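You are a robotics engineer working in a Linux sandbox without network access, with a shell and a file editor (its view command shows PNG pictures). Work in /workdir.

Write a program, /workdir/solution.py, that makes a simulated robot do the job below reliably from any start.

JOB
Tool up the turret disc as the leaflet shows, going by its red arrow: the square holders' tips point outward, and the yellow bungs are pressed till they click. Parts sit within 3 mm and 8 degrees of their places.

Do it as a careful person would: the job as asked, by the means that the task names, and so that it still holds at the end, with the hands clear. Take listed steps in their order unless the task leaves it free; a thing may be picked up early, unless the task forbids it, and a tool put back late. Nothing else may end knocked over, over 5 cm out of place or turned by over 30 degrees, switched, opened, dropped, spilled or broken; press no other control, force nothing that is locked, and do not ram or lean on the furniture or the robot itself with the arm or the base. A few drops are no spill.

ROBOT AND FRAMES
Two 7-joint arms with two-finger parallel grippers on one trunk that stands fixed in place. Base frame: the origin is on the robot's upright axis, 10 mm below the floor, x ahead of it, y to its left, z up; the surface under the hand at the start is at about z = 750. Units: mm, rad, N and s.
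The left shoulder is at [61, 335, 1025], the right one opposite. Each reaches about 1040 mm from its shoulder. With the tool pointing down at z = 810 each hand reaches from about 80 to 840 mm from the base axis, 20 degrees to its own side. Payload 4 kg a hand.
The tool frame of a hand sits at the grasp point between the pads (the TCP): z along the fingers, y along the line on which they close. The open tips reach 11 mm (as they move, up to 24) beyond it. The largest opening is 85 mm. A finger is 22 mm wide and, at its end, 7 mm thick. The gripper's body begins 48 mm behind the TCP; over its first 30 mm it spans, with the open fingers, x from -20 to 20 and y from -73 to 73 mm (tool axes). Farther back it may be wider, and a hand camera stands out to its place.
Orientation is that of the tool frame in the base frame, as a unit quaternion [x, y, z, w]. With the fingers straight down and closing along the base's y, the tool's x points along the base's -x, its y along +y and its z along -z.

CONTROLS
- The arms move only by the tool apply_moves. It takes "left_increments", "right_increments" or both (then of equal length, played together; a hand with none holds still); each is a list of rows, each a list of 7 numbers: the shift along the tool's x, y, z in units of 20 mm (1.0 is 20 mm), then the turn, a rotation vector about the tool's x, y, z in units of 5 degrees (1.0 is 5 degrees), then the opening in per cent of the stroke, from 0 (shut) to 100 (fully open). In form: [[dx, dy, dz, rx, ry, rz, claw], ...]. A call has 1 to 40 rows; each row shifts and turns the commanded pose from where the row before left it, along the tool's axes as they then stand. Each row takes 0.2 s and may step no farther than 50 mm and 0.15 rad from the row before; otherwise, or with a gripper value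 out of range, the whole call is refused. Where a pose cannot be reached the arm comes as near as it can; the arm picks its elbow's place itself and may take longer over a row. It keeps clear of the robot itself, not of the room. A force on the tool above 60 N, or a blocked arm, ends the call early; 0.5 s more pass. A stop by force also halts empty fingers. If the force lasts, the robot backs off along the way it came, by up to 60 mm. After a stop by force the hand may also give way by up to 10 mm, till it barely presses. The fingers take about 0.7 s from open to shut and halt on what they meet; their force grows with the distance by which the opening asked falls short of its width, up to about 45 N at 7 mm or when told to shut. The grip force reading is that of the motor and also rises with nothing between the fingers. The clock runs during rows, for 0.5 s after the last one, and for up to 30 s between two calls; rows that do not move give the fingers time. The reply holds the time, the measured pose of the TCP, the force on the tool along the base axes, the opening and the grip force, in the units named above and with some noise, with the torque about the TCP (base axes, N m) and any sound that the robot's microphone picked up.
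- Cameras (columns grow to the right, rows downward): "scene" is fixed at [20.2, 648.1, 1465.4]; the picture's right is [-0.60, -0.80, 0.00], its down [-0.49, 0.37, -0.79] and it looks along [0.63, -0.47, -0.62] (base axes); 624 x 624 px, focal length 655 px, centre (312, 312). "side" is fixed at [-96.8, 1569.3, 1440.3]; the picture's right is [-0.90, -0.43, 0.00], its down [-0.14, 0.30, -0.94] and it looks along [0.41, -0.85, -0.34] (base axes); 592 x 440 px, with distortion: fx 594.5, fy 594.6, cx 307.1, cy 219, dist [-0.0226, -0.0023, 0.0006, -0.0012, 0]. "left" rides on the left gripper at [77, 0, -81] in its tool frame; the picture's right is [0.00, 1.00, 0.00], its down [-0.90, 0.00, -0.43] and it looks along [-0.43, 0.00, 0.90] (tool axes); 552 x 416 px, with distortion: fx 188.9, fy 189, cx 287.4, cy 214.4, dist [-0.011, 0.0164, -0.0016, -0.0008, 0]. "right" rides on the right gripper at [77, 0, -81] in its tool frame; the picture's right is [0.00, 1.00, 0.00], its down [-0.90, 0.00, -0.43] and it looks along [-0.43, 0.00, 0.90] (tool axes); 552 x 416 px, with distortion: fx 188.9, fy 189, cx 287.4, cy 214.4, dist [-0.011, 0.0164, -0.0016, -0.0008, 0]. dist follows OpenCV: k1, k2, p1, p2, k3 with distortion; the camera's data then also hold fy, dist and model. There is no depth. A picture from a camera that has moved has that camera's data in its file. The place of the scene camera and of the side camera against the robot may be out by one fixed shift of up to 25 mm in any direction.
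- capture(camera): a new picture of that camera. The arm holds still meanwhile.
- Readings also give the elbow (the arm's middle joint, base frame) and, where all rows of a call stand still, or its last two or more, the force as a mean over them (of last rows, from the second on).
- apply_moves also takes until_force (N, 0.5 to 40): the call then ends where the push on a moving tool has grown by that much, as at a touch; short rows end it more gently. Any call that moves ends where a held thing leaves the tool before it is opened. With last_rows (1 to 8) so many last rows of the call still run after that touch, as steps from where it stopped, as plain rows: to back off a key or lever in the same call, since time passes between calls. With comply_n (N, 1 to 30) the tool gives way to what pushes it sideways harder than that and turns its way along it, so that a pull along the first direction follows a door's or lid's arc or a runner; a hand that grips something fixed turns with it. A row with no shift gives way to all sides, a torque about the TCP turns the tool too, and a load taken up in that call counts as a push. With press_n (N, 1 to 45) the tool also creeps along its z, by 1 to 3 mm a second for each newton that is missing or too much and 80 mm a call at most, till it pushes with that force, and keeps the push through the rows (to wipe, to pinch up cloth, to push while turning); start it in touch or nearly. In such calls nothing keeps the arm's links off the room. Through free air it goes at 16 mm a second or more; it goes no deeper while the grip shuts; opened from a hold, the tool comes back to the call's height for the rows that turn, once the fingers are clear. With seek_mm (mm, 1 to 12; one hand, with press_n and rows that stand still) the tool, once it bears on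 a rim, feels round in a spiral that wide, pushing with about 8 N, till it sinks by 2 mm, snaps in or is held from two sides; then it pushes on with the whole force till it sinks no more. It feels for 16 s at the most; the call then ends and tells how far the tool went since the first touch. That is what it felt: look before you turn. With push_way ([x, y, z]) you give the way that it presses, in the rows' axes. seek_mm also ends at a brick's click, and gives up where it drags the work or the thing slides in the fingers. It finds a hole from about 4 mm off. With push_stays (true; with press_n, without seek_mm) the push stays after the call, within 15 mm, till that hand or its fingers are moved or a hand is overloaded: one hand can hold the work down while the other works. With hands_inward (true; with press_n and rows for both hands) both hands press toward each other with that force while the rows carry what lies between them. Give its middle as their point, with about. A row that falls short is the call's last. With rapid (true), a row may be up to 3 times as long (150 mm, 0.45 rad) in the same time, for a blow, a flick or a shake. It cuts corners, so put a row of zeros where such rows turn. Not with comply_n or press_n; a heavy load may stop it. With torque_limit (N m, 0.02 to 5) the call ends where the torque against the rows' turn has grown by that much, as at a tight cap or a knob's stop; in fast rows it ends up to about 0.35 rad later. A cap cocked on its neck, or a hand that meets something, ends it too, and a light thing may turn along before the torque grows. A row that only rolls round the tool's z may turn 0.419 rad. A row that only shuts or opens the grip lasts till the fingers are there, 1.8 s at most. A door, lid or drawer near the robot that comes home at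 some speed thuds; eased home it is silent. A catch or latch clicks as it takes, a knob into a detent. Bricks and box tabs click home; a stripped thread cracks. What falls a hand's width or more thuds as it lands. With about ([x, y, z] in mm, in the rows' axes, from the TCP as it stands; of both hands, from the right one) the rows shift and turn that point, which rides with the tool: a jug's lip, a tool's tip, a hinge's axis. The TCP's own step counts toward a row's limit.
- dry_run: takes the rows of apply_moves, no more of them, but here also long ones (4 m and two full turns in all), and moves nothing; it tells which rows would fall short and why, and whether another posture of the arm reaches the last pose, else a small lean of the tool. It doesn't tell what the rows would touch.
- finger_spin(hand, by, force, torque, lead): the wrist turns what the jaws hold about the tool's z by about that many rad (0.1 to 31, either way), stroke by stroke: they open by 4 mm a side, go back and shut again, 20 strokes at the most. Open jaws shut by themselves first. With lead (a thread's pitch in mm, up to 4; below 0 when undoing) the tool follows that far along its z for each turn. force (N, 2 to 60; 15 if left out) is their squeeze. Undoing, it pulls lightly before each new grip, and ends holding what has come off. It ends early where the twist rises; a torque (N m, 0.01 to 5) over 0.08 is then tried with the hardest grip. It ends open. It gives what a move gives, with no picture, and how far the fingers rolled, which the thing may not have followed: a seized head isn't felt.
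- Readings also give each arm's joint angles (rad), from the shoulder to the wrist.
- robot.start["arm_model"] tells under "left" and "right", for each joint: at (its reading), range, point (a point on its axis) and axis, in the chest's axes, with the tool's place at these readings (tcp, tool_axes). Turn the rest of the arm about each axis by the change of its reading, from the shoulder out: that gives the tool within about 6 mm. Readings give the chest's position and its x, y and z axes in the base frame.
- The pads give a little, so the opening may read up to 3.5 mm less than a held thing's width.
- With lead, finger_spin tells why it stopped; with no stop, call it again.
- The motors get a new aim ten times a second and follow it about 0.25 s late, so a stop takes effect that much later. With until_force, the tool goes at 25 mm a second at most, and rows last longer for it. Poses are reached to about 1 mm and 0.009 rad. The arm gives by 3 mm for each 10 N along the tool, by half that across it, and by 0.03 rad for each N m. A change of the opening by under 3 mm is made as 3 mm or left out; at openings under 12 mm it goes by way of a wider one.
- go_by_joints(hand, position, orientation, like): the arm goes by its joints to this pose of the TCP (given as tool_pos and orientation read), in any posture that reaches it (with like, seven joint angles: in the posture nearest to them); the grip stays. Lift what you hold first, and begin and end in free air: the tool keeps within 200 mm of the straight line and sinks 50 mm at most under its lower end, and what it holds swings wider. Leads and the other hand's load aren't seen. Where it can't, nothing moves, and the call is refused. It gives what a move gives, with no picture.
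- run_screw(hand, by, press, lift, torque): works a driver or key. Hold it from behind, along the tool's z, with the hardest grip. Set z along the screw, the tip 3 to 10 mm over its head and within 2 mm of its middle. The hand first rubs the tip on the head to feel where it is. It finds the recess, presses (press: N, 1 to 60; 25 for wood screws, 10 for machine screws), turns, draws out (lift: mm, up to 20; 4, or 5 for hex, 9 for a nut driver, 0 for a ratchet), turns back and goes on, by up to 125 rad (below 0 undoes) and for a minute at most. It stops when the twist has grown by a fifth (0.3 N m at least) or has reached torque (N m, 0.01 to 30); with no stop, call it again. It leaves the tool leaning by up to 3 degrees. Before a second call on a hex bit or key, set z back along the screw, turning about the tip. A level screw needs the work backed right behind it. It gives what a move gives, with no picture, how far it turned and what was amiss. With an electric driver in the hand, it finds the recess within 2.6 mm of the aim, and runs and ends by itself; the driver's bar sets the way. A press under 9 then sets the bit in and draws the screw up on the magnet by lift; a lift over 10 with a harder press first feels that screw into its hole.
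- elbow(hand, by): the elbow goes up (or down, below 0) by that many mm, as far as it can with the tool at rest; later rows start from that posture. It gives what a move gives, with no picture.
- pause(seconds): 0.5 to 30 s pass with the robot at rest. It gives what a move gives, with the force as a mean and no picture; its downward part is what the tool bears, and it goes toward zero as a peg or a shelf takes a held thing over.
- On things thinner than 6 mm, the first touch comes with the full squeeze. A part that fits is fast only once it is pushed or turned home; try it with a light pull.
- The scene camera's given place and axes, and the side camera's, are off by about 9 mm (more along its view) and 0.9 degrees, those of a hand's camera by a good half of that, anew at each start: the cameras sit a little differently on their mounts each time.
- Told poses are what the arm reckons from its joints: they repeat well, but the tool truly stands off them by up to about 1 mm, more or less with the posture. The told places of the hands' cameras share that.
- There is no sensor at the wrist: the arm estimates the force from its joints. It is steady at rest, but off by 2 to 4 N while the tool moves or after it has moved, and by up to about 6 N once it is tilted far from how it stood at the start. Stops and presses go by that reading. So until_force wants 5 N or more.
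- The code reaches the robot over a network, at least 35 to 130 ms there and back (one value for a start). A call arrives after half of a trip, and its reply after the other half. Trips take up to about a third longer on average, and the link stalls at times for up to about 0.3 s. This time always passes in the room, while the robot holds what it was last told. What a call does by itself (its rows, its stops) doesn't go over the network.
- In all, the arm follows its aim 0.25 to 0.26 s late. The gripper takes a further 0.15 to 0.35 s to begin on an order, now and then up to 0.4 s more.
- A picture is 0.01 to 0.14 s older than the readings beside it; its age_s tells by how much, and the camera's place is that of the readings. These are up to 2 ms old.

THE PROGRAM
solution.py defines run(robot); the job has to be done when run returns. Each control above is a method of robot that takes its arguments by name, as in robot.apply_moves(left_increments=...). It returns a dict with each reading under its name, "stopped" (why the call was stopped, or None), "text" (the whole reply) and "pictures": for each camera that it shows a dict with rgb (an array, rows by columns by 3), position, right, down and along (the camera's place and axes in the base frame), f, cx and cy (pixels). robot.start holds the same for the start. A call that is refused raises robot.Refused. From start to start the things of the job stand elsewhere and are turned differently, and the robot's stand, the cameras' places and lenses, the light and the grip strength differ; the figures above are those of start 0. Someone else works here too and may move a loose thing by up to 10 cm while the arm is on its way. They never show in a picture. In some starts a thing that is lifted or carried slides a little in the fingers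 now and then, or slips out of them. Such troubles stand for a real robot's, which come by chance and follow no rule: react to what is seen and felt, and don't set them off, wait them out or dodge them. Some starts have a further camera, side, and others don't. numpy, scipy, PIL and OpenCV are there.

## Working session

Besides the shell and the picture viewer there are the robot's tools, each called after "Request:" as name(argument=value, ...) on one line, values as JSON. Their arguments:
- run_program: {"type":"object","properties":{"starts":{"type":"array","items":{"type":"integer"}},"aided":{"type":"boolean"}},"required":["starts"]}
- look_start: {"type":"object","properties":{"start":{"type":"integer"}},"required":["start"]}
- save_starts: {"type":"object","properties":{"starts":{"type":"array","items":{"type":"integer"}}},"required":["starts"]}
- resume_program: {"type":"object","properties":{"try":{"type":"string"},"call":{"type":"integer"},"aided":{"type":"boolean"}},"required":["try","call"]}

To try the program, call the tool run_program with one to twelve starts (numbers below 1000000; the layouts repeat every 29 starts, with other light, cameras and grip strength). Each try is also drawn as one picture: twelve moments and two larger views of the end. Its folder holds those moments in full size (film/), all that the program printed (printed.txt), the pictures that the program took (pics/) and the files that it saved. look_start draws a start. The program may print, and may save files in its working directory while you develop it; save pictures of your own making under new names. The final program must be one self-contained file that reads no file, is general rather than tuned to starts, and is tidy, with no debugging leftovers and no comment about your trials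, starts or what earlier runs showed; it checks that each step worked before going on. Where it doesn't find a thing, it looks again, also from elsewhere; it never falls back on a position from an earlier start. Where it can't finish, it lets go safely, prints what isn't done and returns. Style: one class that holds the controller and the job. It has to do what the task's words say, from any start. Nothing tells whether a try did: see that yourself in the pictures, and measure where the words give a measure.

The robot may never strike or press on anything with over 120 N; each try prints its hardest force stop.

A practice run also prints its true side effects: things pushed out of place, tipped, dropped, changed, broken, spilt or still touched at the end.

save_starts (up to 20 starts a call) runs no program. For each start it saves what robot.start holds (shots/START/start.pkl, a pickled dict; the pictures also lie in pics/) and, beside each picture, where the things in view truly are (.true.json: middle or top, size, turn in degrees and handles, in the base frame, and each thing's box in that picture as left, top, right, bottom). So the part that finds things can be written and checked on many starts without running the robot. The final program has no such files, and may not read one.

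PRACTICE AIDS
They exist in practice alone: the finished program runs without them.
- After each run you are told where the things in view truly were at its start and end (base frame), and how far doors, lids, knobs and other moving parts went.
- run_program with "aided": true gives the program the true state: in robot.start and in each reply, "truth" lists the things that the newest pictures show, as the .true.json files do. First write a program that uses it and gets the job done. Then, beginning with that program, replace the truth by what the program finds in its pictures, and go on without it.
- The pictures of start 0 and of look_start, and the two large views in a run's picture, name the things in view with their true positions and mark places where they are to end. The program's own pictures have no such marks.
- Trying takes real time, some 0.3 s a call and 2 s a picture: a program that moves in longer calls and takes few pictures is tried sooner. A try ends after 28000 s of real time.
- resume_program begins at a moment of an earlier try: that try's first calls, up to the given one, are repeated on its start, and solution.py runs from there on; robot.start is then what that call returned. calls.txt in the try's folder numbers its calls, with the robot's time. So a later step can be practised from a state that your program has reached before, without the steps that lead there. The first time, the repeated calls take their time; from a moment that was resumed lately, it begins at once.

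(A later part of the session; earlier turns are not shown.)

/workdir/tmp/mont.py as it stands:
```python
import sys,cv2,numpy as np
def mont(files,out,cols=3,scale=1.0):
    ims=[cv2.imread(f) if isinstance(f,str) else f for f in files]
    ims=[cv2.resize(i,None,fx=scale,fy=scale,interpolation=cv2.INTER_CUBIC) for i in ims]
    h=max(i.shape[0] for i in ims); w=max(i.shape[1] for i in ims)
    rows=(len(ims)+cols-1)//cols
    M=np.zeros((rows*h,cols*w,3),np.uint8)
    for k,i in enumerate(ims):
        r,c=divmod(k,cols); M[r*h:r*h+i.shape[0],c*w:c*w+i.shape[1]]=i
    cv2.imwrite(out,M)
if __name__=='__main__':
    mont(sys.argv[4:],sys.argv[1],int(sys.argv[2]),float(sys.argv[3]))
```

View /workdir/tmp/ends027.png

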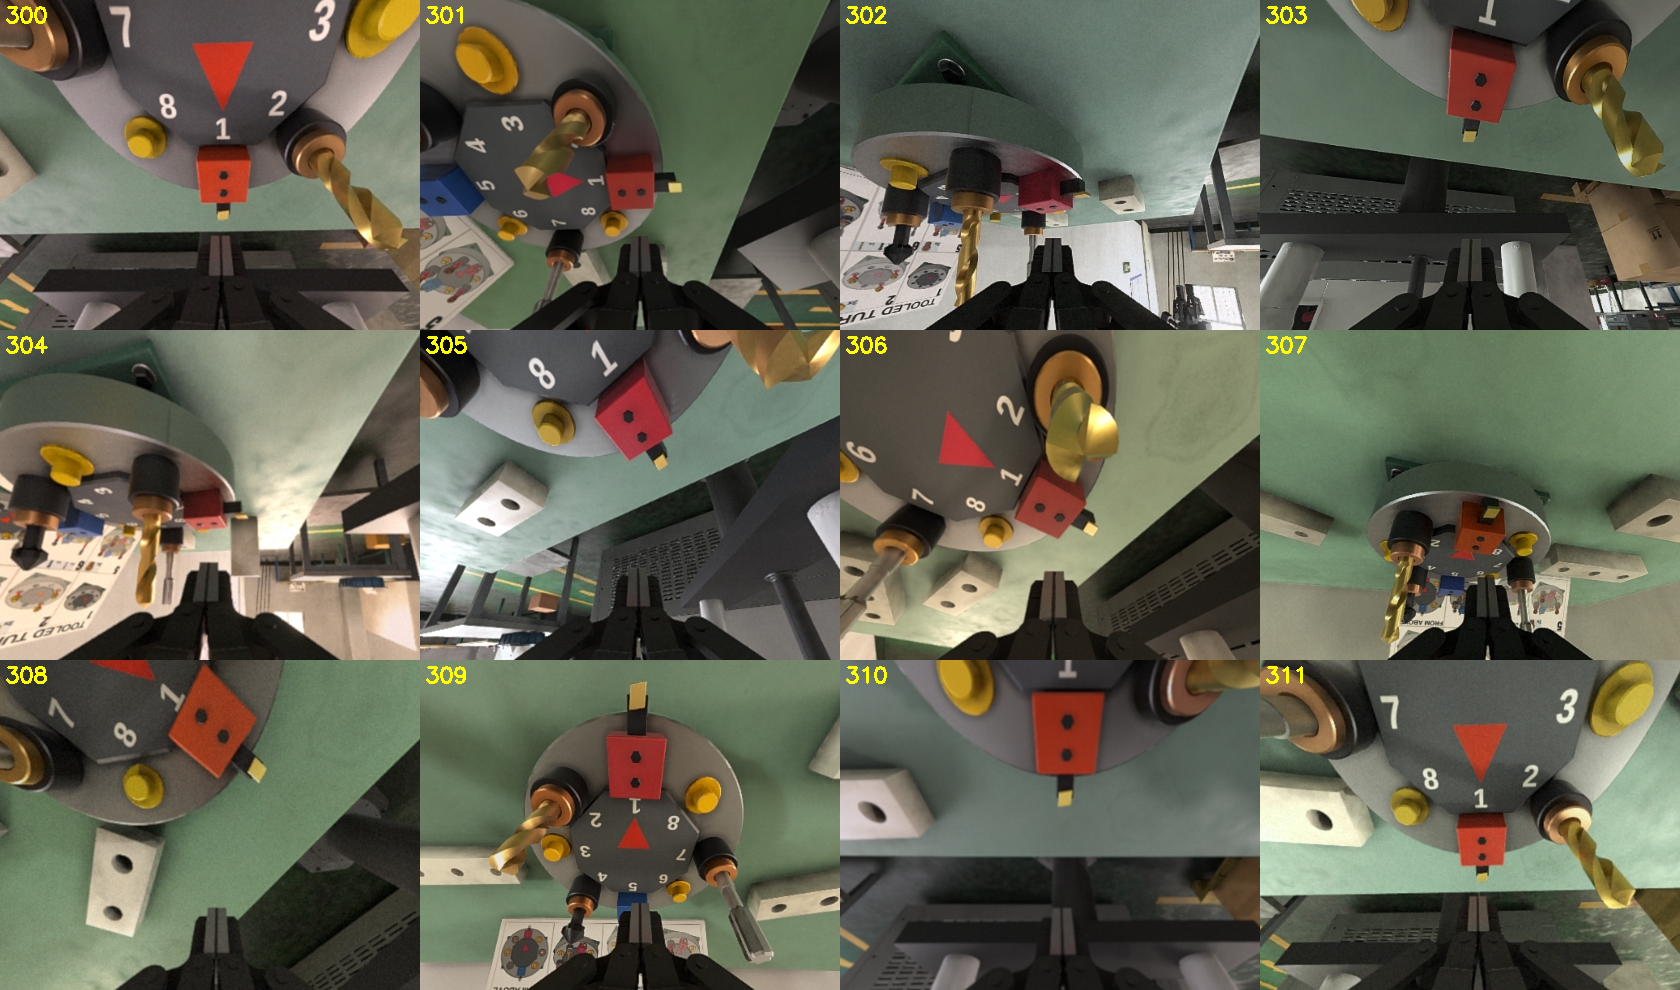

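View /workdir/tmp/slips027.png

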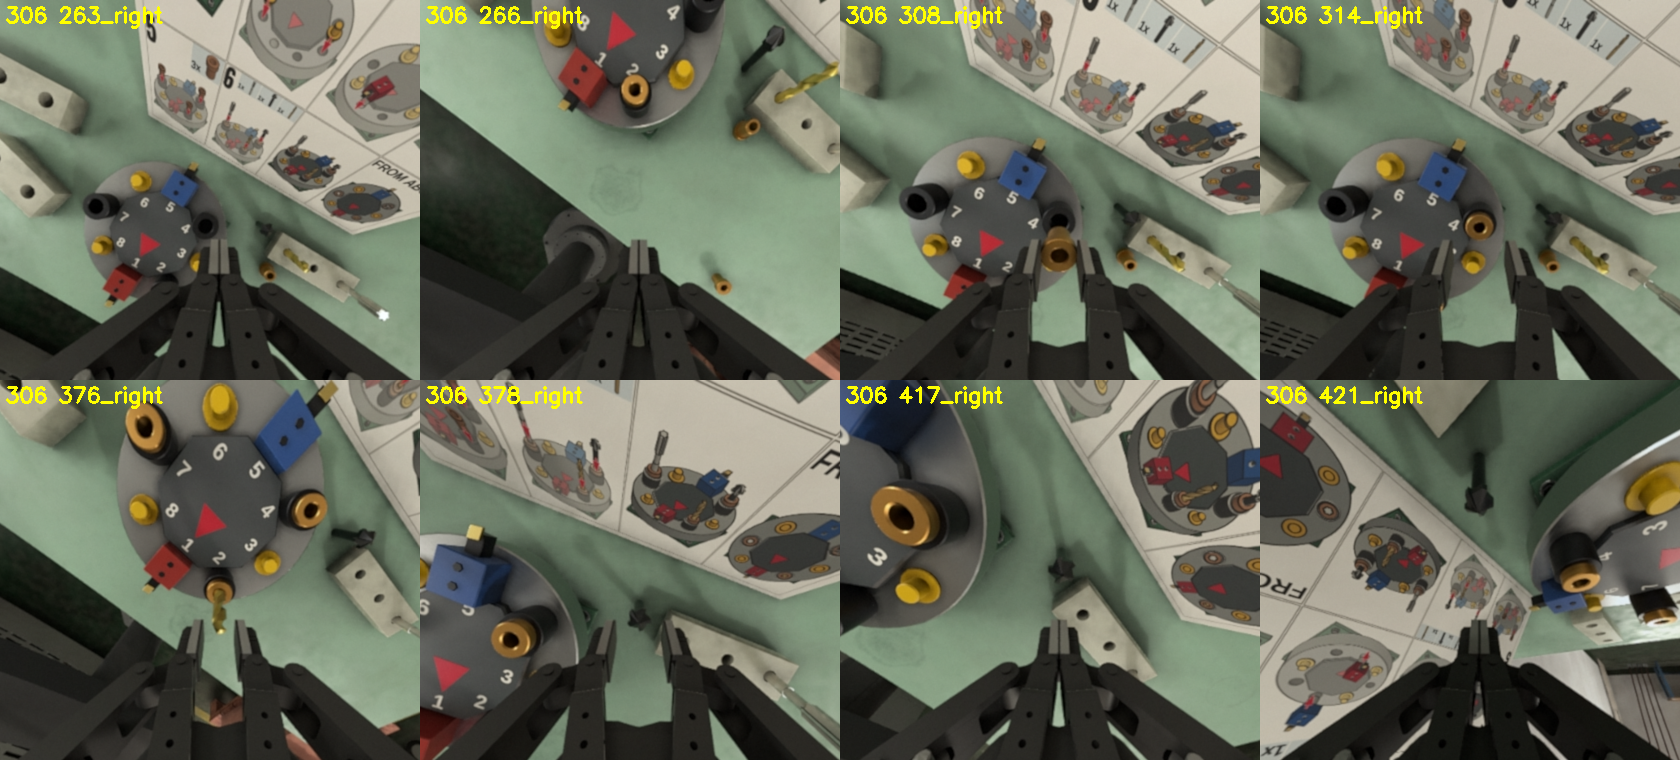

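Request:
run_program(starts=[312,313,314,315,316,317,318,319,320,321,322,323], aided=false)

```text
start 312: the program ran to its end; ended at 869 s after 365 calls; force stops 0; side effects: none; picture: runs/028_start312/film.png
truly, at the start (base frame, mm): roughing holder middle [342.0, 462.0, 760.0], turned 148.0 degrees; finishing holder middle [396.0, 366.0, 760.0], turned 8.0 degrees; round holder middle [481.0, 709.0, 761.0], turned 180.0 degrees; reducing sleeve middle [419.0, 254.0, 748.0], turned 28.0 degrees; coated drill middle [610.0, 76.0, 785.0], turned -76.0 degrees; round holder middle [537.0, 521.0, 761.0], turned 86.0 degrees; reducing sleeve middle [813.0, 94.0, 748.0], turned 43.0 degrees; countersink middle [425.0, 139.0, 768.0], turned 62.0 degrees; round holder middle [623.0, 519.0, 769.0], turned -83.0 degrees; reducing sleeve middle [695.0, 218.0, 748.0], turned 59.0 degrees; reamer middle [636.0, -31.0, 791.0], turned -76.0 degrees; station bung middle [432.0, 20.0, 744.0], turned -18.0 degrees; station bung middle [466.0, -62.0, 744.0], turned 110.0 degrees; station bung middle [537.0, -108.0, 744.0], turned -25.0 degrees; short nylon block middle [436.0, 499.0, 750.0], turned -77.0 degrees; drill block middle [623.0, 23.0, 746.0], turned -76.0 degrees
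truly, at the end (base frame, mm): roughing holder middle [495.0, 257.0, 796.0], turned -167.0 degrees; finishing holder middle [673.0, 298.0, 796.0], turned 13.0 degrees; round holder middle [567.0, 355.0, 797.0], turned 132.0 degrees; reducing sleeve middle [542.0, 209.0, 820.0], turned 54.0 degrees; coated drill middle [542.0, 209.0, 850.0], turned -66.0 degrees; round holder middle [542.0, 209.0, 797.0], turned 31.0 degrees; reducing sleeve middle [567.0, 355.0, 820.0], turned 65.0 degrees; countersink middle [653.0, 234.0, 838.0], turned 85.0 degrees; round holder middle [652.0, 234.0, 797.0], turned -170.0 degrees; reducing sleeve middle [653.0, 234.0, 820.0], turned 90.0 degrees; reamer middle [567.0, 355.0, 856.0], turned -49.0 degrees; station bung middle [627.0, 346.0, 801.0], turned 74.0 degrees; station bung middle [517.0, 319.0, 800.0], turned 117.0 degrees; station bung middle [602.0, 199.0, 800.0], turned -58.0 degrees; short nylon block middle [436.0, 499.0, 750.0], turned -77.0 degrees; long nylon block middle [614.0, 588.0, 750.0], turned -83.0 degrees

start 313: the program ran to its end; ended at 595 s after 263 calls; force stops 0; side effects: none; picture: runs/028_start313/film.png
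truly, at the start (base frame, mm): roughing holder middle [453.0, 377.0, 776.0], turned -178.0 degrees; finishing holder middle [384.0, 456.0, 768.0], turned -80.0 degrees; round holder middle [562.0, 555.0, 769.0], turned -30.0 degrees; reducing sleeve middle [535.0, -179.0, 756.0], turned 69.0 degrees; coated drill middle [710.0, 32.0, 794.0], turned -77.0 degrees; round holder middle [712.0, 416.0, 777.0], turned -90.0 degrees; reducing sleeve middle [630.0, 14.0, 756.0], turned -63.0 degrees; countersink middle [483.0, -140.0, 776.0], turned -89.0 degrees; round holder middle [589.0, 350.0, 769.0], turned 104.0 degrees; reducing sleeve middle [476.0, 158.0, 756.0], turned -165.0 degrees; reamer middle [735.0, -75.0, 799.0], turned -77.0 degrees; station bung middle [557.0, -2.0, 752.0], turned -82.0 degrees; station bung middle [514.0, -60.0, 752.0], turned -147.0 degrees; station bung middle [579.0, -118.0, 752.0], turned -145.0 degrees; short nylon block middle [466.0, 342.0, 758.0], turned -88.0 degrees; long nylon block middle [712.0, 416.0, 758.0], turned -90.0 degrees
truly, at the end (base frame, mm): roughing holder middle [523.0, 176.0, 804.0], turned -169.0 degrees; finishing holder middle [703.0, 211.0, 804.0], turned 11.0 degrees; round holder middle [568.0, 127.0, 805.0], turned -86.0 degrees; reducing sleeve middle [680.0, 148.0, 828.0], turned 103.0 degrees; coated drill middle [568.0, 127.0, 859.0], turned -70.0 degrees; round holder middle [679.0, 148.0, 805.0], turned -164.0 degrees; reducing sleeve middle [568.0, 127.0, 828.0], turned -50.0 degrees; countersink middle [680.0, 149.0, 846.0], turned -67.0 degrees; round holder middle [598.0, 272.0, 805.0], turned 133.0 degrees; reducing sleeve middle [598.0, 272.0, 828.0], turned 163.0 degrees; reamer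 middle [598.0, 272.0, 864.0], turned -54.0 degrees; station bung middle [658.0, 260.0, 809.0], turned 15.0 degrees; station bung middle [628.0, 115.0, 809.0], turned 180.0 degrees; station bung middle [547.0, 238.0, 809.0], turned -144.0 degrees; short nylon block middle [465.0, 343.0, 758.0], turned -87.0 degrees

start 314: the program ran to its end; ended at 813 s after 323 calls; force stops 0; side effects: none; picture: runs/028_start314/film.png
truly, at the start (base frame, mm): roughing holder middle [464.0, 349.0, 770.0], turned 119.0 degrees; finishing holder middle [531.0, 181.0, 770.0], turned 168.0 degrees; round holder middle [608.0, 456.0, 771.0], turned -170.0 degrees; reducing sleeve middle [536.0, -36.0, 758.0], turned 133.0 degrees; coated drill middle [826.0, -115.0, 796.0], turned -114.0 degrees; round holder middle [634.0, 324.0, 771.0], turned 4.0 degrees; reducing sleeve middle [538.0, 101.0, 758.0], turned -117.0 degrees; countersink middle [829.0, 26.0, 778.0], turned -48.0 degrees; round holder middle [659.0, 211.0, 771.0], turned 113.0 degrees; reducing sleeve middle [671.0, -233.0, 758.0], turned -49.0 degrees; reamer middle [780.0, -215.0, 801.0], turned -114.0 degrees; station bung middle [610.0, -85.0, 755.0], turned -3.0 degrees; station bung middle [604.0, -213.0, 755.0], turned -125.0 degrees; station bung middle [524.0, -177.0, 755.0], turned -55.0 degrees; short nylon block middle [547.0, 325.0, 760.0], turned -84.0 degrees; long nylon block middle [703.0, 365.0, 771.0], turned -84.0 degrees
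truly, at the end (base frame, mm): roughing holder middle [574.0, 76.0, 806.0], turned -174.0 degrees; finishing holder middle [756.0, 94.0, 806.0], turned 5.0 degrees; round holder middle [614.0, 24.0, 807.0], turned 140.0 degrees; reducing sleeve middle [614.0, 24.0, 830.0], turned 146.0 degrees; coated drill middle [614.0, 24.0, 861.0], turned -98.0 degrees; round holder middle [727.0, 34.0, 807.0], turned -61.0 degrees; reducing sleeve middle [658.0, 165.0, 830.0], turned -100.0 degrees; countersink middle [728.0, 34.0, 848.0], turned -56.0 degrees; round holder middle [657.0, 165.0, 807.0], turned -167.0 degrees; reducing sleeve middle [728.0, 34.0, 830.0], turned -24.0 degrees; reamer middle [658.0, 164.0, 866.0], turned -84.0 degrees; station bung middle [716.0, 147.0, 811.0], turned 29.0 degrees; station bung middle [604.0, 136.0, 811.0], turned -106.0 degrees; station bung middle [673.0, 5.0, 811.0], turned -2.0 degrees; short nylon block middle [547.0, 325.0, 760.0], turned -84.0 degrees

start 315: the program ran to its end; ended at 595 s after 262 calls; force stops 0; side effects: none; picture: runs/028_start315/film.png
truly, at the start (base frame, mm): roughing holder middle [603.0, 321.0, 770.0], turned -75.0 degrees; finishing holder middle [473.0, 311.0, 778.0], turned 160.0 degrees; round holder middle [667.0, 464.0, 779.0], turned -82.0 degrees; reducing sleeve middle [487.0, 206.0, 758.0], turned 144.0 degrees; coated drill middle [733.0, -47.0, 796.0], turned -95.0 degrees; round holder middle [821.0, 354.0, 771.0], turned 48.0 degrees; reducing sleeve middle [774.0, -292.0, 758.0], turned -57.0 degrees; countersink middle [504.0, -190.0, 778.0], turned 173.0 degrees; round holder middle [756.0, 329.0, 771.0], turned 165.0 degrees; reducing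 sleeve middle [530.0, -297.0, 758.0], turned -76.0 degrees; reamer middle [723.0, -157.0, 801.0], turned -95.0 degrees; station bung middle [522.0, -43.0, 754.0], turned -43.0 degrees; station bung middle [578.0, -104.0, 754.0], turned -53.0 degrees; station bung middle [595.0, -167.0, 754.0], turned 85.0 degrees; short nylon block middle [496.0, 340.0, 760.0], turned -110.0 degrees; long nylon block middle [676.0, 395.0, 760.0], turned -82.0 degrees
truly, at the end (base frame, mm): roughing holder middle [551.0, 102.0, 806.0], turned -174.0 degrees; finishing holder middle [733.0, 122.0, 806.0], turned 6.0 degrees; round holder middle [592.0, 49.0, 807.0], turned -135.0 degrees; reducing sleeve middle [592.0, 49.0, 830.0], turned 139.0 degrees; coated drill middle [592.0, 49.0, 861.0], turned -79.0 degrees; round holder middle [634.0, 191.0, 807.0], turned 35.0 degrees; reducing sleeve middle [634.0, 192.0, 830.0], turned -17.0 degrees; countersink middle [705.0, 61.0, 848.0], turned -164.0 degrees; round holder middle [705.0, 62.0, 807.0], turned 96.0 degrees; reducing sleeve middle [705.0, 62.0, 830.0], turned -47.0 degrees; reamer middle [634.0, 192.0, 866.0], turned -70.0 degrees; station bung middle [652.0, 32.0, 811.0], turned -31.0 degrees; station bung middle [693.0, 174.0, 811.0], turned -17.0 degrees; station bung middle [580.0, 162.0, 811.0], turned 96.0 degrees; short nylon block middle [495.0, 340.0, 760.0], turned -110.0 degrees; long nylon block middle [676.0, 394.0, 760.0], turned -82.0 degrees

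start 316: the program ran to its end; ended at 735 s after 311 calls; force stops 0; side effects: none; picture: runs/028_start316/film.png
truly, at the start (base frame, mm): roughing holder middle [735.0, -176.0, 763.0], turned 157.0 degrees; finishing holder middle [690.0, -241.0, 763.0], turned -111.0 degrees; round holder middle [851.0, -166.0, 772.0], turned -127.0 degrees; reducing sleeve middle [531.0, -813.0, 751.0], turned 107.0 degrees; coated drill middle [508.0, -591.0, 789.0], turned -151.0 degrees; round holder middle [955.0, -297.0, 764.0], turned -110.0 degrees; reducing sleeve middle [325.0, -705.0, 751.0], turned -152.0 degrees; countersink middle [425.0, -388.0, 771.0], turned -41.0 degrees; round holder middle [714.0, -444.0, 764.0], turned -48.0 degrees; reducing sleeve middle [667.0, -533.0, 751.0], turned -29.0 degrees; reamer middle [411.0, -643.0, 794.0], turned -151.0 degrees; station bung middle [364.0, -410.0, 748.0], turned 56.0 degrees; station bung middle [283.0, -508.0, 748.0], turned 124.0 degrees; station bung middle [220.0, -602.0, 748.0], turned 66.0 degrees; drill block middle [459.0, -617.0, 749.0], turned -151.0 degrees; short nylon block middle [672.0, -140.0, 800.0], turned 81.0 degrees
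truly, at the end (base frame, mm): roughing holder middle [521.0, -338.0, 799.0], turned 141.0 degrees; finishing holder middle [664.0, -452.0, 799.0], turned -39.0 degrees; round holder middle [601.0, -475.0, 800.0], turned -126.0 degrees; reducing sleeve middle [513.0, -404.0, 823.0], turned 144.0 degrees; coated drill middle [513.0, -405.0, 854.0], turned -124.0 degrees; round holder middle [642.0, -332.0, 800.0], turned -150.0 degrees; reducing sleeve middle [642.0, -332.0, 823.0], turned 75.0 degrees; countersink middle [601.0, -475.0, 841.0], turned -4.0 degrees; round holder middle [513.0, -404.0, 800.0], turned -118.0 degrees; reducing sleeve middle [601.0, -475.0, 823.0], turned 13.0 degrees; reamer middle [642.0, -332.0, 859.0], turned -99.0 degrees; station bung middle [542.0, -458.0, 804.0], turned -57.0 degrees; station bung middle [583.0, -315.0, 804.0], turned -95.0 degrees; station bung middle [672.0, -386.0, 804.0], turned 134.0 degrees; drill block middle [459.0, -616.0, 749.0], turned -151.0 degrees

start 317: the program ran to its end; ended at 780 s after 311 calls; force stops 0; side effects: none; picture: runs/028_start317/film.png
truly, at the start (base frame, mm): roughing holder middle [537.0, 302.0, 772.0], turned 152.0 degrees; finishing holder middle [546.0, 60.0, 772.0], turned -121.0 degrees; round holder middle [710.0, 301.0, 773.0], turned 145.0 degrees; reducing sleeve middle [559.0, -84.0, 760.0], turned -64.0 degrees; coated drill middle [743.0, -235.0, 798.0], turned -88.0 degrees; round holder middle [699.0, 206.0, 773.0], turned 94.0 degrees; reducing sleeve middle [623.0, -111.0, 760.0], turned -173.0 degrees; countersink middle [602.0, -161.0, 780.0], turned 94.0 degrees; round holder middle [717.0, 107.0, 773.0], turned -130.0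 degrees; reducing sleeve middle [654.0, -178.0, 760.0], turned -145.0 degrees; reamer middle [746.0, -345.0, 803.0], turned -88.0 degrees; station bung middle [626.0, -274.0, 757.0], turned -148.0 degrees; station bung middle [567.0, -335.0, 757.0], turned -168.0 degrees; station bung middle [655.0, -403.0, 757.0], turned -89.0 degrees; short nylon block middle [629.0, 204.0, 762.0], turned -89.0 degrees
truly, at the end (base frame, mm): roughing holder middle [637.0, -46.0, 808.0], turned -179.0 degrees; finishing holder middle [819.0, -43.0, 808.0], turned 1.0 degrees; round holder middle [672.0, -102.0, 809.0], turned 102.0 degrees; reducing sleeve middle [672.0, -103.0, 832.0], turned -74.0 degrees; coated drill middle [672.0, -103.0, 863.0], turned -82.0 degrees; round holder middle [727.0, 35.0, 809.0], turned 83.0 degrees; reducing sleeve middle [727.0, 35.0, 832.0], turned 130.0 degrees; countersink middle [786.0, -101.0, 850.0], turned 107.0 degrees; round holder middle [785.0, -101.0, 809.0], turned -129.0 degrees; reducing sleeve middle [786.0, -101.0, 832.0], turned -140.0 degrees; reamer middle [727.0, 35.0, 869.0], turned -54.0 degrees; station bung middle [729.0, -125.0, 813.0], turned -74.0 degrees; station bung middle [670.0, 11.0, 813.0], turned 141.0 degrees; station bung middle [783.0, 13.0, 813.0], turned -51.0 degrees

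start 318: the program ran to its end; ended at 820 s after 331 calls; force stops 0; side effects: none; picture: runs/028_start318/film.png
truly, at the start (base frame, mm): roughing holder middle [526.0, 288.0, 781.0], turned -173.0 degrees; finishing holder middle [461.0, 208.0, 773.0], turned 106.0 degrees; round holder middle [562.0, 384.0, 774.0], turned 152.0 degrees; reducing sleeve middle [584.0, -30.0, 761.0], turned 23.0 degrees; coated drill middle [870.0, -33.0, 799.0], turned -112.0 degrees; round holder middle [644.0, 288.0, 774.0], turned 103.0 degrees; reducing sleeve middle [515.0, -51.0, 761.0], turned 73.0 degrees; countersink middle [650.0, -225.0, 781.0], turned 129.0 degrees; round holder middle [580.0, 145.0, 774.0], turned -49.0 degrees; reducing sleeve middle [672.0, -147.0, 761.0], turned -87.0 degrees; reamer middle [829.0, -135.0, 804.0], turned -112.0 degrees; station bung middle [599.0, -113.0, 758.0], turned 43.0 degrees; station bung middle [758.0, -264.0, 758.0], turned -151.0 degrees; station bung middle [596.0, -328.0, 758.0], turned -55.0 degrees; short nylon block middle [542.0, 254.0, 763.0], turned -83.0 degrees; long nylon block middle [729.0, 298.0, 774.0], turned -82.0 degrees
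truly, at the end (base frame, mm): roughing holder middle [611.0, 4.0, 809.0], turned -172.0 degrees; finishing holder middle [792.0, 28.0, 809.0], turned 7.0 degrees; round holder middle [653.0, -47.0, 810.0], turned 108.0 degrees; reducing sleeve middle [691.0, 96.0, 833.0], turned -42.0 degrees; coated drill middle [653.0, -48.0, 864.0], turned -115.0 degrees; round holder middle [691.0, 96.0, 810.0], turned 79.0 degrees; reducing sleeve middle [765.0, -32.0, 833.0], turned 72.0 degrees; countersink middle [765.0, -33.0, 851.0], turned 140.0 degrees; round holder middle [765.0, -32.0, 810.0], turned -33.0 degrees; reducing sleeve middle [653.0, -47.0, 833.0], turned -87.0 degrees; reamer middle [691.0, 96.0, 869.0], turned -89.0 degrees; station bung middle [712.0, -63.0, 814.0], turned 101.0 degrees; station bung middle [750.0, 80.0, 814.0], turned -136.0 degrees; station bung middle [638.0, 65.0, 814.0], turned -97.0 degrees; short nylon block middle [542.0, 254.0, 763.0], turned -83.0 degrees

start 319: the program ran to its end; ended at 632 s after 264 calls; force stops 0; side effects: none; picture: runs/028_start319/film.png
truly, at the start (base frame, mm): roughing holder middle [499.0, 425.0, 787.0], turned -164.0 degrees; finishing holder middle [416.0, 370.0, 779.0], turned 176.0 degrees; round holder middle [671.0, 566.0, 780.0], turned 60.0 degrees; reducing sleeve middle [477.0, 284.0, 767.0], turned 85.0 degrees; coated drill middle [619.0, -25.0, 805.0], turned -68.0 degrees; round holder middle [747.0, 349.0, 788.0], turned -91.0 degrees; reducing sleeve middle [643.0, -275.0, 767.0], turned -24.0 degrees; countersink middle [556.0, -126.0, 787.0], turned -69.0 degrees; round holder middle [649.0, 316.0, 780.0], turned 20.0 degrees; reducing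 sleeve middle [849.0, -109.0, 767.0], turned -147.0 degrees; reamer middle [659.0, -127.0, 810.0], turned -68.0 degrees; station bung middle [515.0, -14.0, 763.0], turned -77.0 degrees; station bung middle [512.0, -71.0, 763.0], turned -71.0 degrees; station bung middle [540.0, -241.0, 763.0], turned -155.0 degrees; short nylon block middle [520.0, 395.0, 769.0], turned -74.0 degrees; drill block middle [639.0, -76.0, 765.0], turned -68.0 degrees
truly, at the end (base frame, mm): roughing holder middle [529.0, 158.0, 815.0], turned -172.0 degrees; finishing holder middle [710.0, 183.0, 815.0], turned 7.0 degrees; round holder middle [571.0, 107.0, 816.0], turned 6.0 degrees; reducing sleeve middle [571.0, 108.0, 839.0], turned 73.0 degrees; coated drill middle [571.0, 108.0, 870.0], turned -52.0 degrees; round holder middle [608.0, 250.0, 816.0], turned -101.0 degrees; reducing sleeve middle [683.0, 122.0, 839.0], turned 31.0 degrees; countersink middle [683.0, 122.0, 857.0], turned -54.0 degrees; round holder middle [683.0, 122.0, 816.0], turned -96.0 degrees; reducing sleeve middle [609.0, 250.0, 839.0], turned -109.0 degrees; reamer middle [609.0, 250.0, 875.0], turned -44.0 degrees; station bung middle [630.0, 92.0, 819.0], turned -121.0 degrees; station bung middle [667.0, 235.0, 820.0], turned 27.0 degrees; station bung middle [555.0, 219.0, 819.0], turned -150.0 degrees; short nylon block middle [520.0, 395.0, 769.0], turned -73.0 degrees

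start 320: the program ran to its end; ended at 609 s after 269 calls; force stops 0; side effects: none; picture: runs/028_start320/film.png
truly, at the start (base frame, mm): roughing holder middle [602.0, 1.0, 761.0], turned -86.0 degrees; finishing holder middle [480.0, -199.0, 761.0], turned -23.0 degrees; round holder middle [757.0, 2.0, 762.0], turned -37.0 degrees; reducing sleeve middle [654.0, -750.0, 749.0], turned -65.0 degrees; coated drill middle [629.0, -531.0, 786.0], turned -148.0 degrees; round holder middle [806.0, -303.0, 770.0], turned -123.0 degrees; reducing sleeve middle [482.0, -479.0, 749.0], turned -10.0 degrees; countersink middle [524.0, -724.0, 769.0], turned 36.0 degrees; round holder middle [707.0, -263.0, 762.0], turned 174.0 degrees; reducing sleeve middle [325.0, -578.0, 749.0], turned 97.0 degrees; reamer middle [536.0, -589.0, 792.0], turned -148.0 degrees; station bung middle [425.0, -435.0, 745.0], turned -47.0 degrees; station bung middle [316.0, -420.0, 745.0], turned 177.0 degrees; station bung middle [280.0, -528.0, 745.0], turned 122.0 degrees; drill block middle [582.0, -560.0, 747.0], turned -148.0 degrees; short nylon block middle [639.0, -81.0, 751.0], turned -122.0 degrees
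truly, at the end (base frame, mm): roughing holder middle [509.0, -294.0, 797.0], turned 148.0 degrees; finishing holder middle [664.0, -392.0, 797.0], turned -32.0 degrees; round holder middle [629.0, -275.0, 798.0], turned -43.0 degrees; reducing sleeve middle [629.0, -275.0, 821.0], turned -13.0 degrees; coated drill middle [509.0, -361.0, 851.0], turned -133.0 degrees; round holder middle [604.0, -421.0, 798.0], turned -114.0 degrees; reducing sleeve middle [604.0, -421.0, 821.0], turned 14.0 degrees; countersink middle [604.0, -422.0, 839.0], turned 70.0 degrees; round holder middle [509.0, -361.0, 798.0], turned -149.0 degrees; reducing sleeve middle [509.0, -361.0, 821.0], turned 136.0 degrees; reamer middle [629.0, -275.0, 857.0], turned -108.0 degrees; station bung middle [544.0, -411.0, 801.0], turned -39.0 degrees; station bung middle [569.0, -265.0, 801.0], turned -65.0 degrees; station bung middle [664.0, -325.0, 802.0], turned 177.0 degrees; drill block middle [582.0, -560.0, 747.0], turned -148.0 degrees

start 321: the program ran to its end; ended at 530 s after 240 calls; force stops 0; side effects: none; picture: runs/028_start321/film.png
truly, at the start (base frame, mm): roughing holder middle [589.0, -120.0, 781.0], turned 136.0 degrees; finishing holder middle [497.0, -272.0, 773.0], turned 169.0 degrees; round holder middle [709.0, -191.0, 782.0], turned -132.0 degrees; reducing sleeve middle [370.0, -344.0, 761.0], turned 141.0 degrees; coated drill middle [432.0, -700.0, 799.0], turned -141.0 degrees; round holder middle [761.0, -341.0, 774.0], turned -85.0 degrees; reducing sleeve middle [637.0, -516.0, 761.0], turned 103.0 degrees; countersink middle [163.0, -696.0, 781.0], turned -89.0 degrees; round holder middle [696.0, -395.0, 774.0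], turned 82.0 degrees; reducing sleeve middle [593.0, -579.0, 761.0], turned 146.0 degrees; reamer middle [347.0, -770.0, 804.0], turned -141.0 degrees; station bung middle [328.0, -474.0, 758.0], turned 121.0 degrees; station bung middle [293.0, -543.0, 758.0], turned -148.0 degrees; station bung middle [292.0, -694.0, 758.0], turned -114.0 degrees; drill block middle [390.0, -735.0, 759.0], turned -141.0 degrees; short nylon block middle [573.0, -153.0, 763.0], turned -134.0 degrees
truly, at the end (base frame, mm): roughing holder middle [442.0, -402.0, 809.0], turned 146.0 degrees; finishing holder middle [593.0, -505.0, 809.0], turned -34.0 degrees; round holder middle [533.0, -533.0, 810.0], turned -129.0 degrees; reducing sleeve middle [439.0, -469.0, 833.0], turned 126.0 degrees; coated drill middle [439.0, -469.0, 864.0], turned -113.0 degrees; round holder middle [563.0, -388.0, 810.0], turned -82.0 degrees; reducing sleeve middle [563.0, -388.0, 833.0], turned 98.0 degrees; countersink middle [533.0, -533.0, 851.0], turned -29.0 degrees; round holder middle [439.0, -469.0, 810.0], turned 12.0 degrees; reducing sleeve middle [533.0, -533.0, 833.0], turned -166.0 degrees; reamer middle [563.0, -388.0, 869.0], turned -83.0 degrees; station bung middle [596.0, -439.0, 814.0], turned 155.0 degrees; station bung middle [473.0, -520.0, 814.0], turned 129.0 degrees; station bung middle [503.0, -375.0, 814.0], turned -132.0 degrees; drill block middle [390.0, -734.0, 759.0], turned -141.0 degrees; turret leaflet middle [751.0, -660.0, 877.0], turned -123.0 degrees

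start 322: the program ran to its end; ended at 657 s after 278 calls; force stops 0; side effects: none; picture: runs/028_start322/film.png
truly, at the start (base frame, mm): roughing holder middle [530.0, 471.0, 763.0], turned -112.0 degrees; finishing holder middle [433.0, 179.0, 763.0], turned 155.0 degrees; round holder middle [631.0, 470.0, 764.0], turned 141.0 degrees; reducing sleeve middle [781.0, 156.0, 751.0], turned -4.0 degrees; coated drill middle [779.0, -36.0, 789.0], turned -104.0 degrees; round holder middle [724.0, 331.0, 772.0], turned -56.0 degrees; reducing sleeve middle [678.0, -322.0, 751.0], turned -52.0 degrees; countersink middle [506.0, 63.0, 771.0], turned 24.0 degrees; round holder middle [624.0, 257.0, 764.0], turned -88.0 degrees; reducing sleeve middle [494.0, 111.0, 751.0], turned -39.0 degrees; reamer middle [751.0, -143.0, 794.0], turned -104.0 degrees; station bung middle [615.0, -69.0, 748.0], turned 62.0 degrees; station bung middle [522.0, -52.0, 748.0], turned 40.0 degrees; station bung middle [594.0, -128.0, 748.0], turned -78.0 degrees; short nylon block middle [510.0, 320.0, 753.0], turned -82.0 degrees; drill block middle [765.0, -90.0, 749.0], turned -104.0 degrees
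truly, at the end (base frame, mm): roughing holder middle [548.0, 73.0, 799.0], turned -172.0 degrees; finishing holder middle [729.0, 98.0, 799.0], turned 8.0 degrees; round holder middle [591.0, 22.0, 800.0], turned 91.0 degrees; reducing sleeve middle [628.0, 164.0, 823.0], turned -50.0 degrees; coated drill middle [591.0, 21.0, 854.0], turned -96.0 degrees; round holder middle [703.0, 38.0, 800.0], turned -127.0 degrees; reducing sleeve middle [591.0, 21.0, 823.0], turned -9.0 degrees; countersink middle [703.0, 38.0, 841.0], turned -15.0 degrees; round holder middle [628.0, 165.0, 800.0], turned -105.0 degrees; reducing sleeve middle [703.0, 38.0, 823.0], turned -14.0 degrees; reamer middle [628.0, 164.0, 860.0], turned -83.0 degrees; station bung middle [687.0, 150.0, 804.0], turned 116.0 degrees; station bung middle [650.0, 6.0, 804.0], turned 58.0 degrees; station bung middle [575.0, 134.0, 804.0], turned -69.0 degrees; short nylon block middle [510.0, 320.0, 753.0], turned -82.0 degrees

start 323: the program ran to its end; ended at 856 s after 366 calls; force stops 0; side effects: none; picture: runs/028_start323/film.png
truly, at the start (base frame, mm): roughing holder middle [529.0, 195.0, 772.0], turned -19.0 degrees; finishing holder middle [495.0, 74.0, 772.0], turned 87.0 degrees; round holder middle [869.0, 211.0, 781.0], turned -126.0 degrees; reducing sleeve middle [533.0, -459.0, 760.0], turned 39.0 degrees; coated drill middle [674.0, -319.0, 798.0], turned -90.0 degrees; round holder middle [677.0, 135.0, 773.0], turned 16.0 degrees; reducing sleeve middle [632.0, 56.0, 760.0], turned 97.0 degrees; countersink middle [825.0, -65.0, 780.0], turned -122.0 degrees; round holder middle [788.0, 97.0, 781.0], turned -126.0 degrees; reducing sleeve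 middle [759.0, -249.0, 760.0], turned 171.0 degrees; reamer middle [673.0, -429.0, 803.0], turned -90.0 degrees; station bung middle [500.0, -269.0, 756.0], turned -10.0 degrees; station bung middle [599.0, -248.0, 756.0], turned 76.0 degrees; station bung middle [457.0, -356.0, 756.0], turned 53.0 degrees; short nylon block middle [608.0, 160.0, 762.0], turned -99.0 degrees; drill block middle [673.0, -374.0, 758.0], turned -90.0 degrees
truly, at the end (base frame, mm): roughing holder middle [575.0, -88.0, 808.0], turned 171.0 degrees; finishing holder middle [756.0, -115.0, 808.0], turned -9.0 degrees; round holder middle [677.0, -22.0, 809.0], turned 99.0 degrees; reducing sleeve middle [601.0, -149.0, 832.0], turned 77.0 degrees; coated drill middle [602.0, -149.0, 863.0], turned -64.0 degrees; round holder middle [601.0, -149.0, 809.0], turned -30.0 degrees; reducing sleeve middle [713.0, -165.0, 832.0], turned 42.0 degrees; countersink middle [713.0, -165.0, 850.0], turned -115.0 degrees; round holder middle [713.0, -165.0, 809.0], turned -117.0 degrees; reducing sleeve middle [678.0, -22.0, 832.0], turned 180.0 degrees; reamer middle [678.0, -22.0, 868.0], turned -54.0 degrees; station bung middle [653.0, -180.0, 812.0], turned 60.0 degrees; station bung middle [730.0, -54.0, 813.0], turned 64.0 degrees; station bung middle [618.0, -37.0, 813.0], turned 80.0 degrees; drill block middle [673.0, -373.0, 758.0], turned -90.0 degrees
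```

```bash
cd /workdir && head -c 700 shots/0/pics/000_left.true.json; echo; grep -n "def truths" -A8 tmp/dev.py; grep -n "def spot_disc" -A42 solution.py
```

```text
{"time_s": 0.0, "things": [{"name": "roughing holder", "centre": [499.0, 425.0, 787.0], "size": [59.0, 36.0, 58.0], "yaw": -164.0, "tilt": 0, "foot_top_z": [758.0, 816.0], "box": [379, 190, 402, 218]}, {"name": "finishing holder", "centre": [416.0, 370.0, 779.0], "size": [59.0, 36.0, 58.0], "yaw": 176.0, "tilt": 0, "foot_top_z": [750.0, 808.0], "box": [357, 149, 382, 179]}, {"name": "round holder", "centre": [671.0, 566.0, 780.0], "size": [36.0, 36.0, 60.0], "yaw": 60.0, "tilt": 0, "foot_top_z": [750.0, 810.0], "box": [413, 247, 437, 269]}, {"name": "reducing sleeve", "centre": [477.0, 284.0, 767.0], "size": [27.0, 27.0, 34.0], "yaw": 85.0, "tilt": 0, "foot_top_z": [750.0, 784.0], "box": [32
48:def truths(tr,kind=None):
49-    if isinstance(tr,dict): tr=tr.get('things',[t for v in tr.values() for t in (v['things'] if isinstance(v,dict) else v)])
50-    return [t for t in tr or [] if kind is None or NAMES.get(t['name'])==kind]
51-def middle(kind,P):
52-    c=M.SHAPES[kind].corners; m=(c.min(0)+c.max(0))/2
53-    if kind in M.SQUARES: m=np.array([11.5,0,29])
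54-    return M.carry(P,m[None])[0]
55-def error(tr,kind,P):
56-    e=[(middle(kind,P)-np.array(t['centre']),t) for t in truths(tr,kind)]
593:    def spot_disc(self, view, heights):
594-        """The best guess at the disc in one picture: a red arrow inside a ring of eight dark holes."""
595-        red = (view.rgb[..., 0] > 1.6 * view.rgb[..., 1:].max(axis=2) + 8) & (view.open > 0)
596-        count, _, stats, middles = cv2.connectedComponentsWithStats(np.uint8(red))
597-        light = np.log(cv2.GaussianBlur(view.rgb.mean(axis=2), (0, 0), 1) + 8)
598-        ring = STATION_RADIUS * bearing(circle(16))[:, None] + 7 * bearing(circle(5))
599-        best = (0.0, None)
600-        for blob in range(1, count):
601-            if stats[blob, cv2.CC_STAT_AREA] < 15:
602-                continue
603-            spots = np.array([self.on_plane(view, middles[blob], height + ARROW[0, 2]) for height in heights])
604-            discs = pose(spots[:, None], np.outer(circle(120), UP)).reshape(-1, 4, 4) @ pose(-ARROW.mean(axis=0))
605-            pixels = self.project(view, carry(discs, ring.reshape(-1, 3))).reshape(-1, 16, 5, 2)
606-            shade, seen = self.sample(light, pixels).mean(axis=2), self.sample(view.open, pixels).all(axis=2)
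607-            between = np.minimum(shade[:, 1::2], np.roll(shade[:, 1::2], 1, axis=1))
608-            seen = seen[:, ::2] & seen[:, 1::2] & np.roll(seen[:, 1::2], 1, axis=1)
609-            scores = (np.tanh(between - shade[:, ::2]) * seen).mean(axis=1)
610-            if scores.max() > best[0]:
611-                best = (scores.max(), discs[scores.argmax()])
612-        return best
613-
614-    def disc_edges(self, view, disc, span):
615-        """The edges of the holes, of the rim and of the arrow that a picture shows."""
616-        rim, around = bearing(circle(64)), bearing(circle(20))
617-        centres = STATION_RADIUS * bearing(circle(8))
618-        sides = np.roll(ARROW, -1, axis=0) - ARROW
619-        shares = np.linspace(0.15, 0.85, 10)[:, None, None]
620-        outlines = [((centres[:, None] + HOLE_RADIUS * around).reshape(-1, 3), np.tile(around, (len(centres), 1)),
621-                     [0.05, 0.05, 0.05]),
622-                    (DISC_RADIUS * rim, rim, [-0.2, 0.4, -0.2]),
623-                    ((ARROW + shares * sides).reshape(-1, 3), np.tile(unit(np.cross(sides, UP)), (10, 1)),
624-                     [-0.1, 0.1, 0.0])]
625-        edges = []
626-        for points, normals, tint in outlines:
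627-            def rate(lines, tint=tint):
628-                return ndimage.gaussian_filter1d(self.sample(view.rgb, lines) @ tint, 1.2, axis=1, order=1) * 2
629-            found, pixels, across = self.trace(view, carry(disc, points), (normals @ disc[:3, :3].T, UP), span, rate)
630-            edges.append((points[found], pixels, across))
631-        return [np.concatenate(column) for column in zip(*edges)]
632-
633-    def fit_disc(self, views, disc, free, spans):
634-        """Fits the disc, the camera's mount and the joints' offsets to the edges in the views of one hand.
635-
```

```bash
cd /workdir && for d in runs/028_start3*; do echo "$d: $(grep -c pause $d/calls.txt) pauses: $(grep pause $d/calls.txt | tr '\n' ';') printed: $(cat $d/printed.txt | wc -c)"; done; ls runs/028_start312/pics | head -5; ls runs/028_start312/film | head -30 | tr '\n' ' '
cd tmp && sed -i "49s/.*/    if isinstance(tr,dict): tr=tr['things'] if 'things' in tr else [t for v in tr.values() for t in (v['things'] if isinstance(v,dict) else v)]/" dev.py && timeout 550 python u2.py 2>&1 | tail -40
```

```text
runs/028_start312: 0 pauses:  printed: 0
runs/028_start313: 0 pauses:  printed: 0
runs/028_start314: 0 pauses:  printed: 0
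runs/028_start315: 0 pauses:  printed: 0
runs/028_start316: 1 pauses: 183 426.1 s pause; printed: 0
runs/028_start317: 0 pauses:  printed: 0
runs/028_start318: 0 pauses:  printed: 0
runs/028_start319: 0 pauses:  printed: 0
runs/028_start320: 0 pauses:  printed: 0
runs/028_start321: 0 pauses:  printed: 0
runs/028_start322: 0 pauses:  printed: 0
runs/028_start323: 2 pauses: 126 296.7 s pause;207 481.8 s pause; printed: 0
000_left.json
000_left.png
000_right.json
000_right.png
000_scene.json
00_0s.png 01_28s.png 02_71s.png 03_91s.png 04_148s.png 05_192s.png 06_277s.png 07_350s.png 08_486s.png 09_603s.png 10_785s.png 11_869s.png 80
arrow 0 99 [2.06 2.18 2.24 3.2  4.54 4.85 5.16] 9 1037
arrow 1 99 [785.   785.   785.   803.   815.   821.12 827.  ] 23 39
bench 0 480 [730.5 730.5 731.5 740.5 748.5 749.5 749.5] 1008 29
best 0 80 [0.57 0.67 0.76 0.86 0.91 0.91 0.92] 19 9
best 1 80 [0.14 0.48 0.74 0.85 0.9  0.91 0.91] 19 1022
blue holder 0 85 [-2.3  -2.26 -2.19 -2.05 -1.83 -1.78 -1.77] 1013 33
blue holder 1 85 [0.33 0.43 0.48 0.63 0.74 0.75 0.76] 31 1019
blue holder 2 85 [100. 100. 100. 100. 100. 100. 100.] 3 3
bung 0 272 [1.05 1.1  1.18 1.33 1.44 1.48 1.96] 11 1001
bung 1 272 [0.12 0.47 0.68 1.07 2.01 2.47 2.8 ] 1001 1024
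bung 2 272 [  0.    85.64 100.   100.   100.   100.   100.  ] 1001 3
green 0 160 [-0.3  -0.3  -0.28 -0.21 -0.16 -0.15 -0.14] 26 3
green 1 160 [-0.21 -0.2  -0.18 -0.1  -0.04 -0.02 -0.02] 1017 1016
green 2 160 [4.5  4.53 4.61 4.89 5.12 5.25 5.32] 23 1033
green 3 160 [0.16 0.16 0.18 0.24 0.31 0.33 0.35] 1016 5
green 4 160 [0.06 0.06 0.08 0.14 0.21 0.23 0.25] 3 5
red holder 0 65 [-0.32 -0.31 -0.28 -0.04  0.28  0.4   0.56] 1008 23
red holder 1 65 [0.22 0.59 0.88 1.02 1.19 1.22 1.24] 34 1019
red holder 2 65 [  6.31  64.31 100.   100.   100.   100.   100.  ] 34 3
sleeve 0 226 [0.31 0.36 0.41 0.71 1.   1.07 1.1 ] 1001 1038
sleeve 1 226 [0.19 0.24 0.31 0.44 0.59 0.68 0.74] 1032 1031
sleeve 2 226 [ 20.53  37.69  59.33  99.89 100.   100.   100.  ] 1001 1039
```

```bash
cd /workdir && cat > tmp/m1.py <<'E'
import glob, cv2, numpy as np, sys, os
d=sys.argv[1]; a,b=int(sys.argv[2]),int(sys.argv[3]); cols=int(sys.argv[4]) if len(sys.argv)>4 else 10
w=1900//cols; ims=[]
for f in sorted(glob.glob('/workdir/runs/'+d+'/pics/*.png')):
    n=os.path.basename(f)
    if a<=int(n[:3])<=b:
        im=cv2.resize(cv2.imread(f)[0:340,60:500],(w,int(w*340/440)),interpolation=cv2.INTER_AREA); cv2.putText(im,n[:5],(3,14),0,0.5,(0,255,255),1); ims.append(im)
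while len(ims)%cols: ims.append(ims[0]*0)
cv2.imwrite(sys.argv[5] if len(sys.argv)>5 else '/workdir/tmp/a.png',np.vstack([np.hstack(ims[i:i+cols]) for i in range(0,len(ims),cols)]))
E
python tmp/m1.py 028_start312 80 400 11 tmp/a.png
```

```text
(no output)
```

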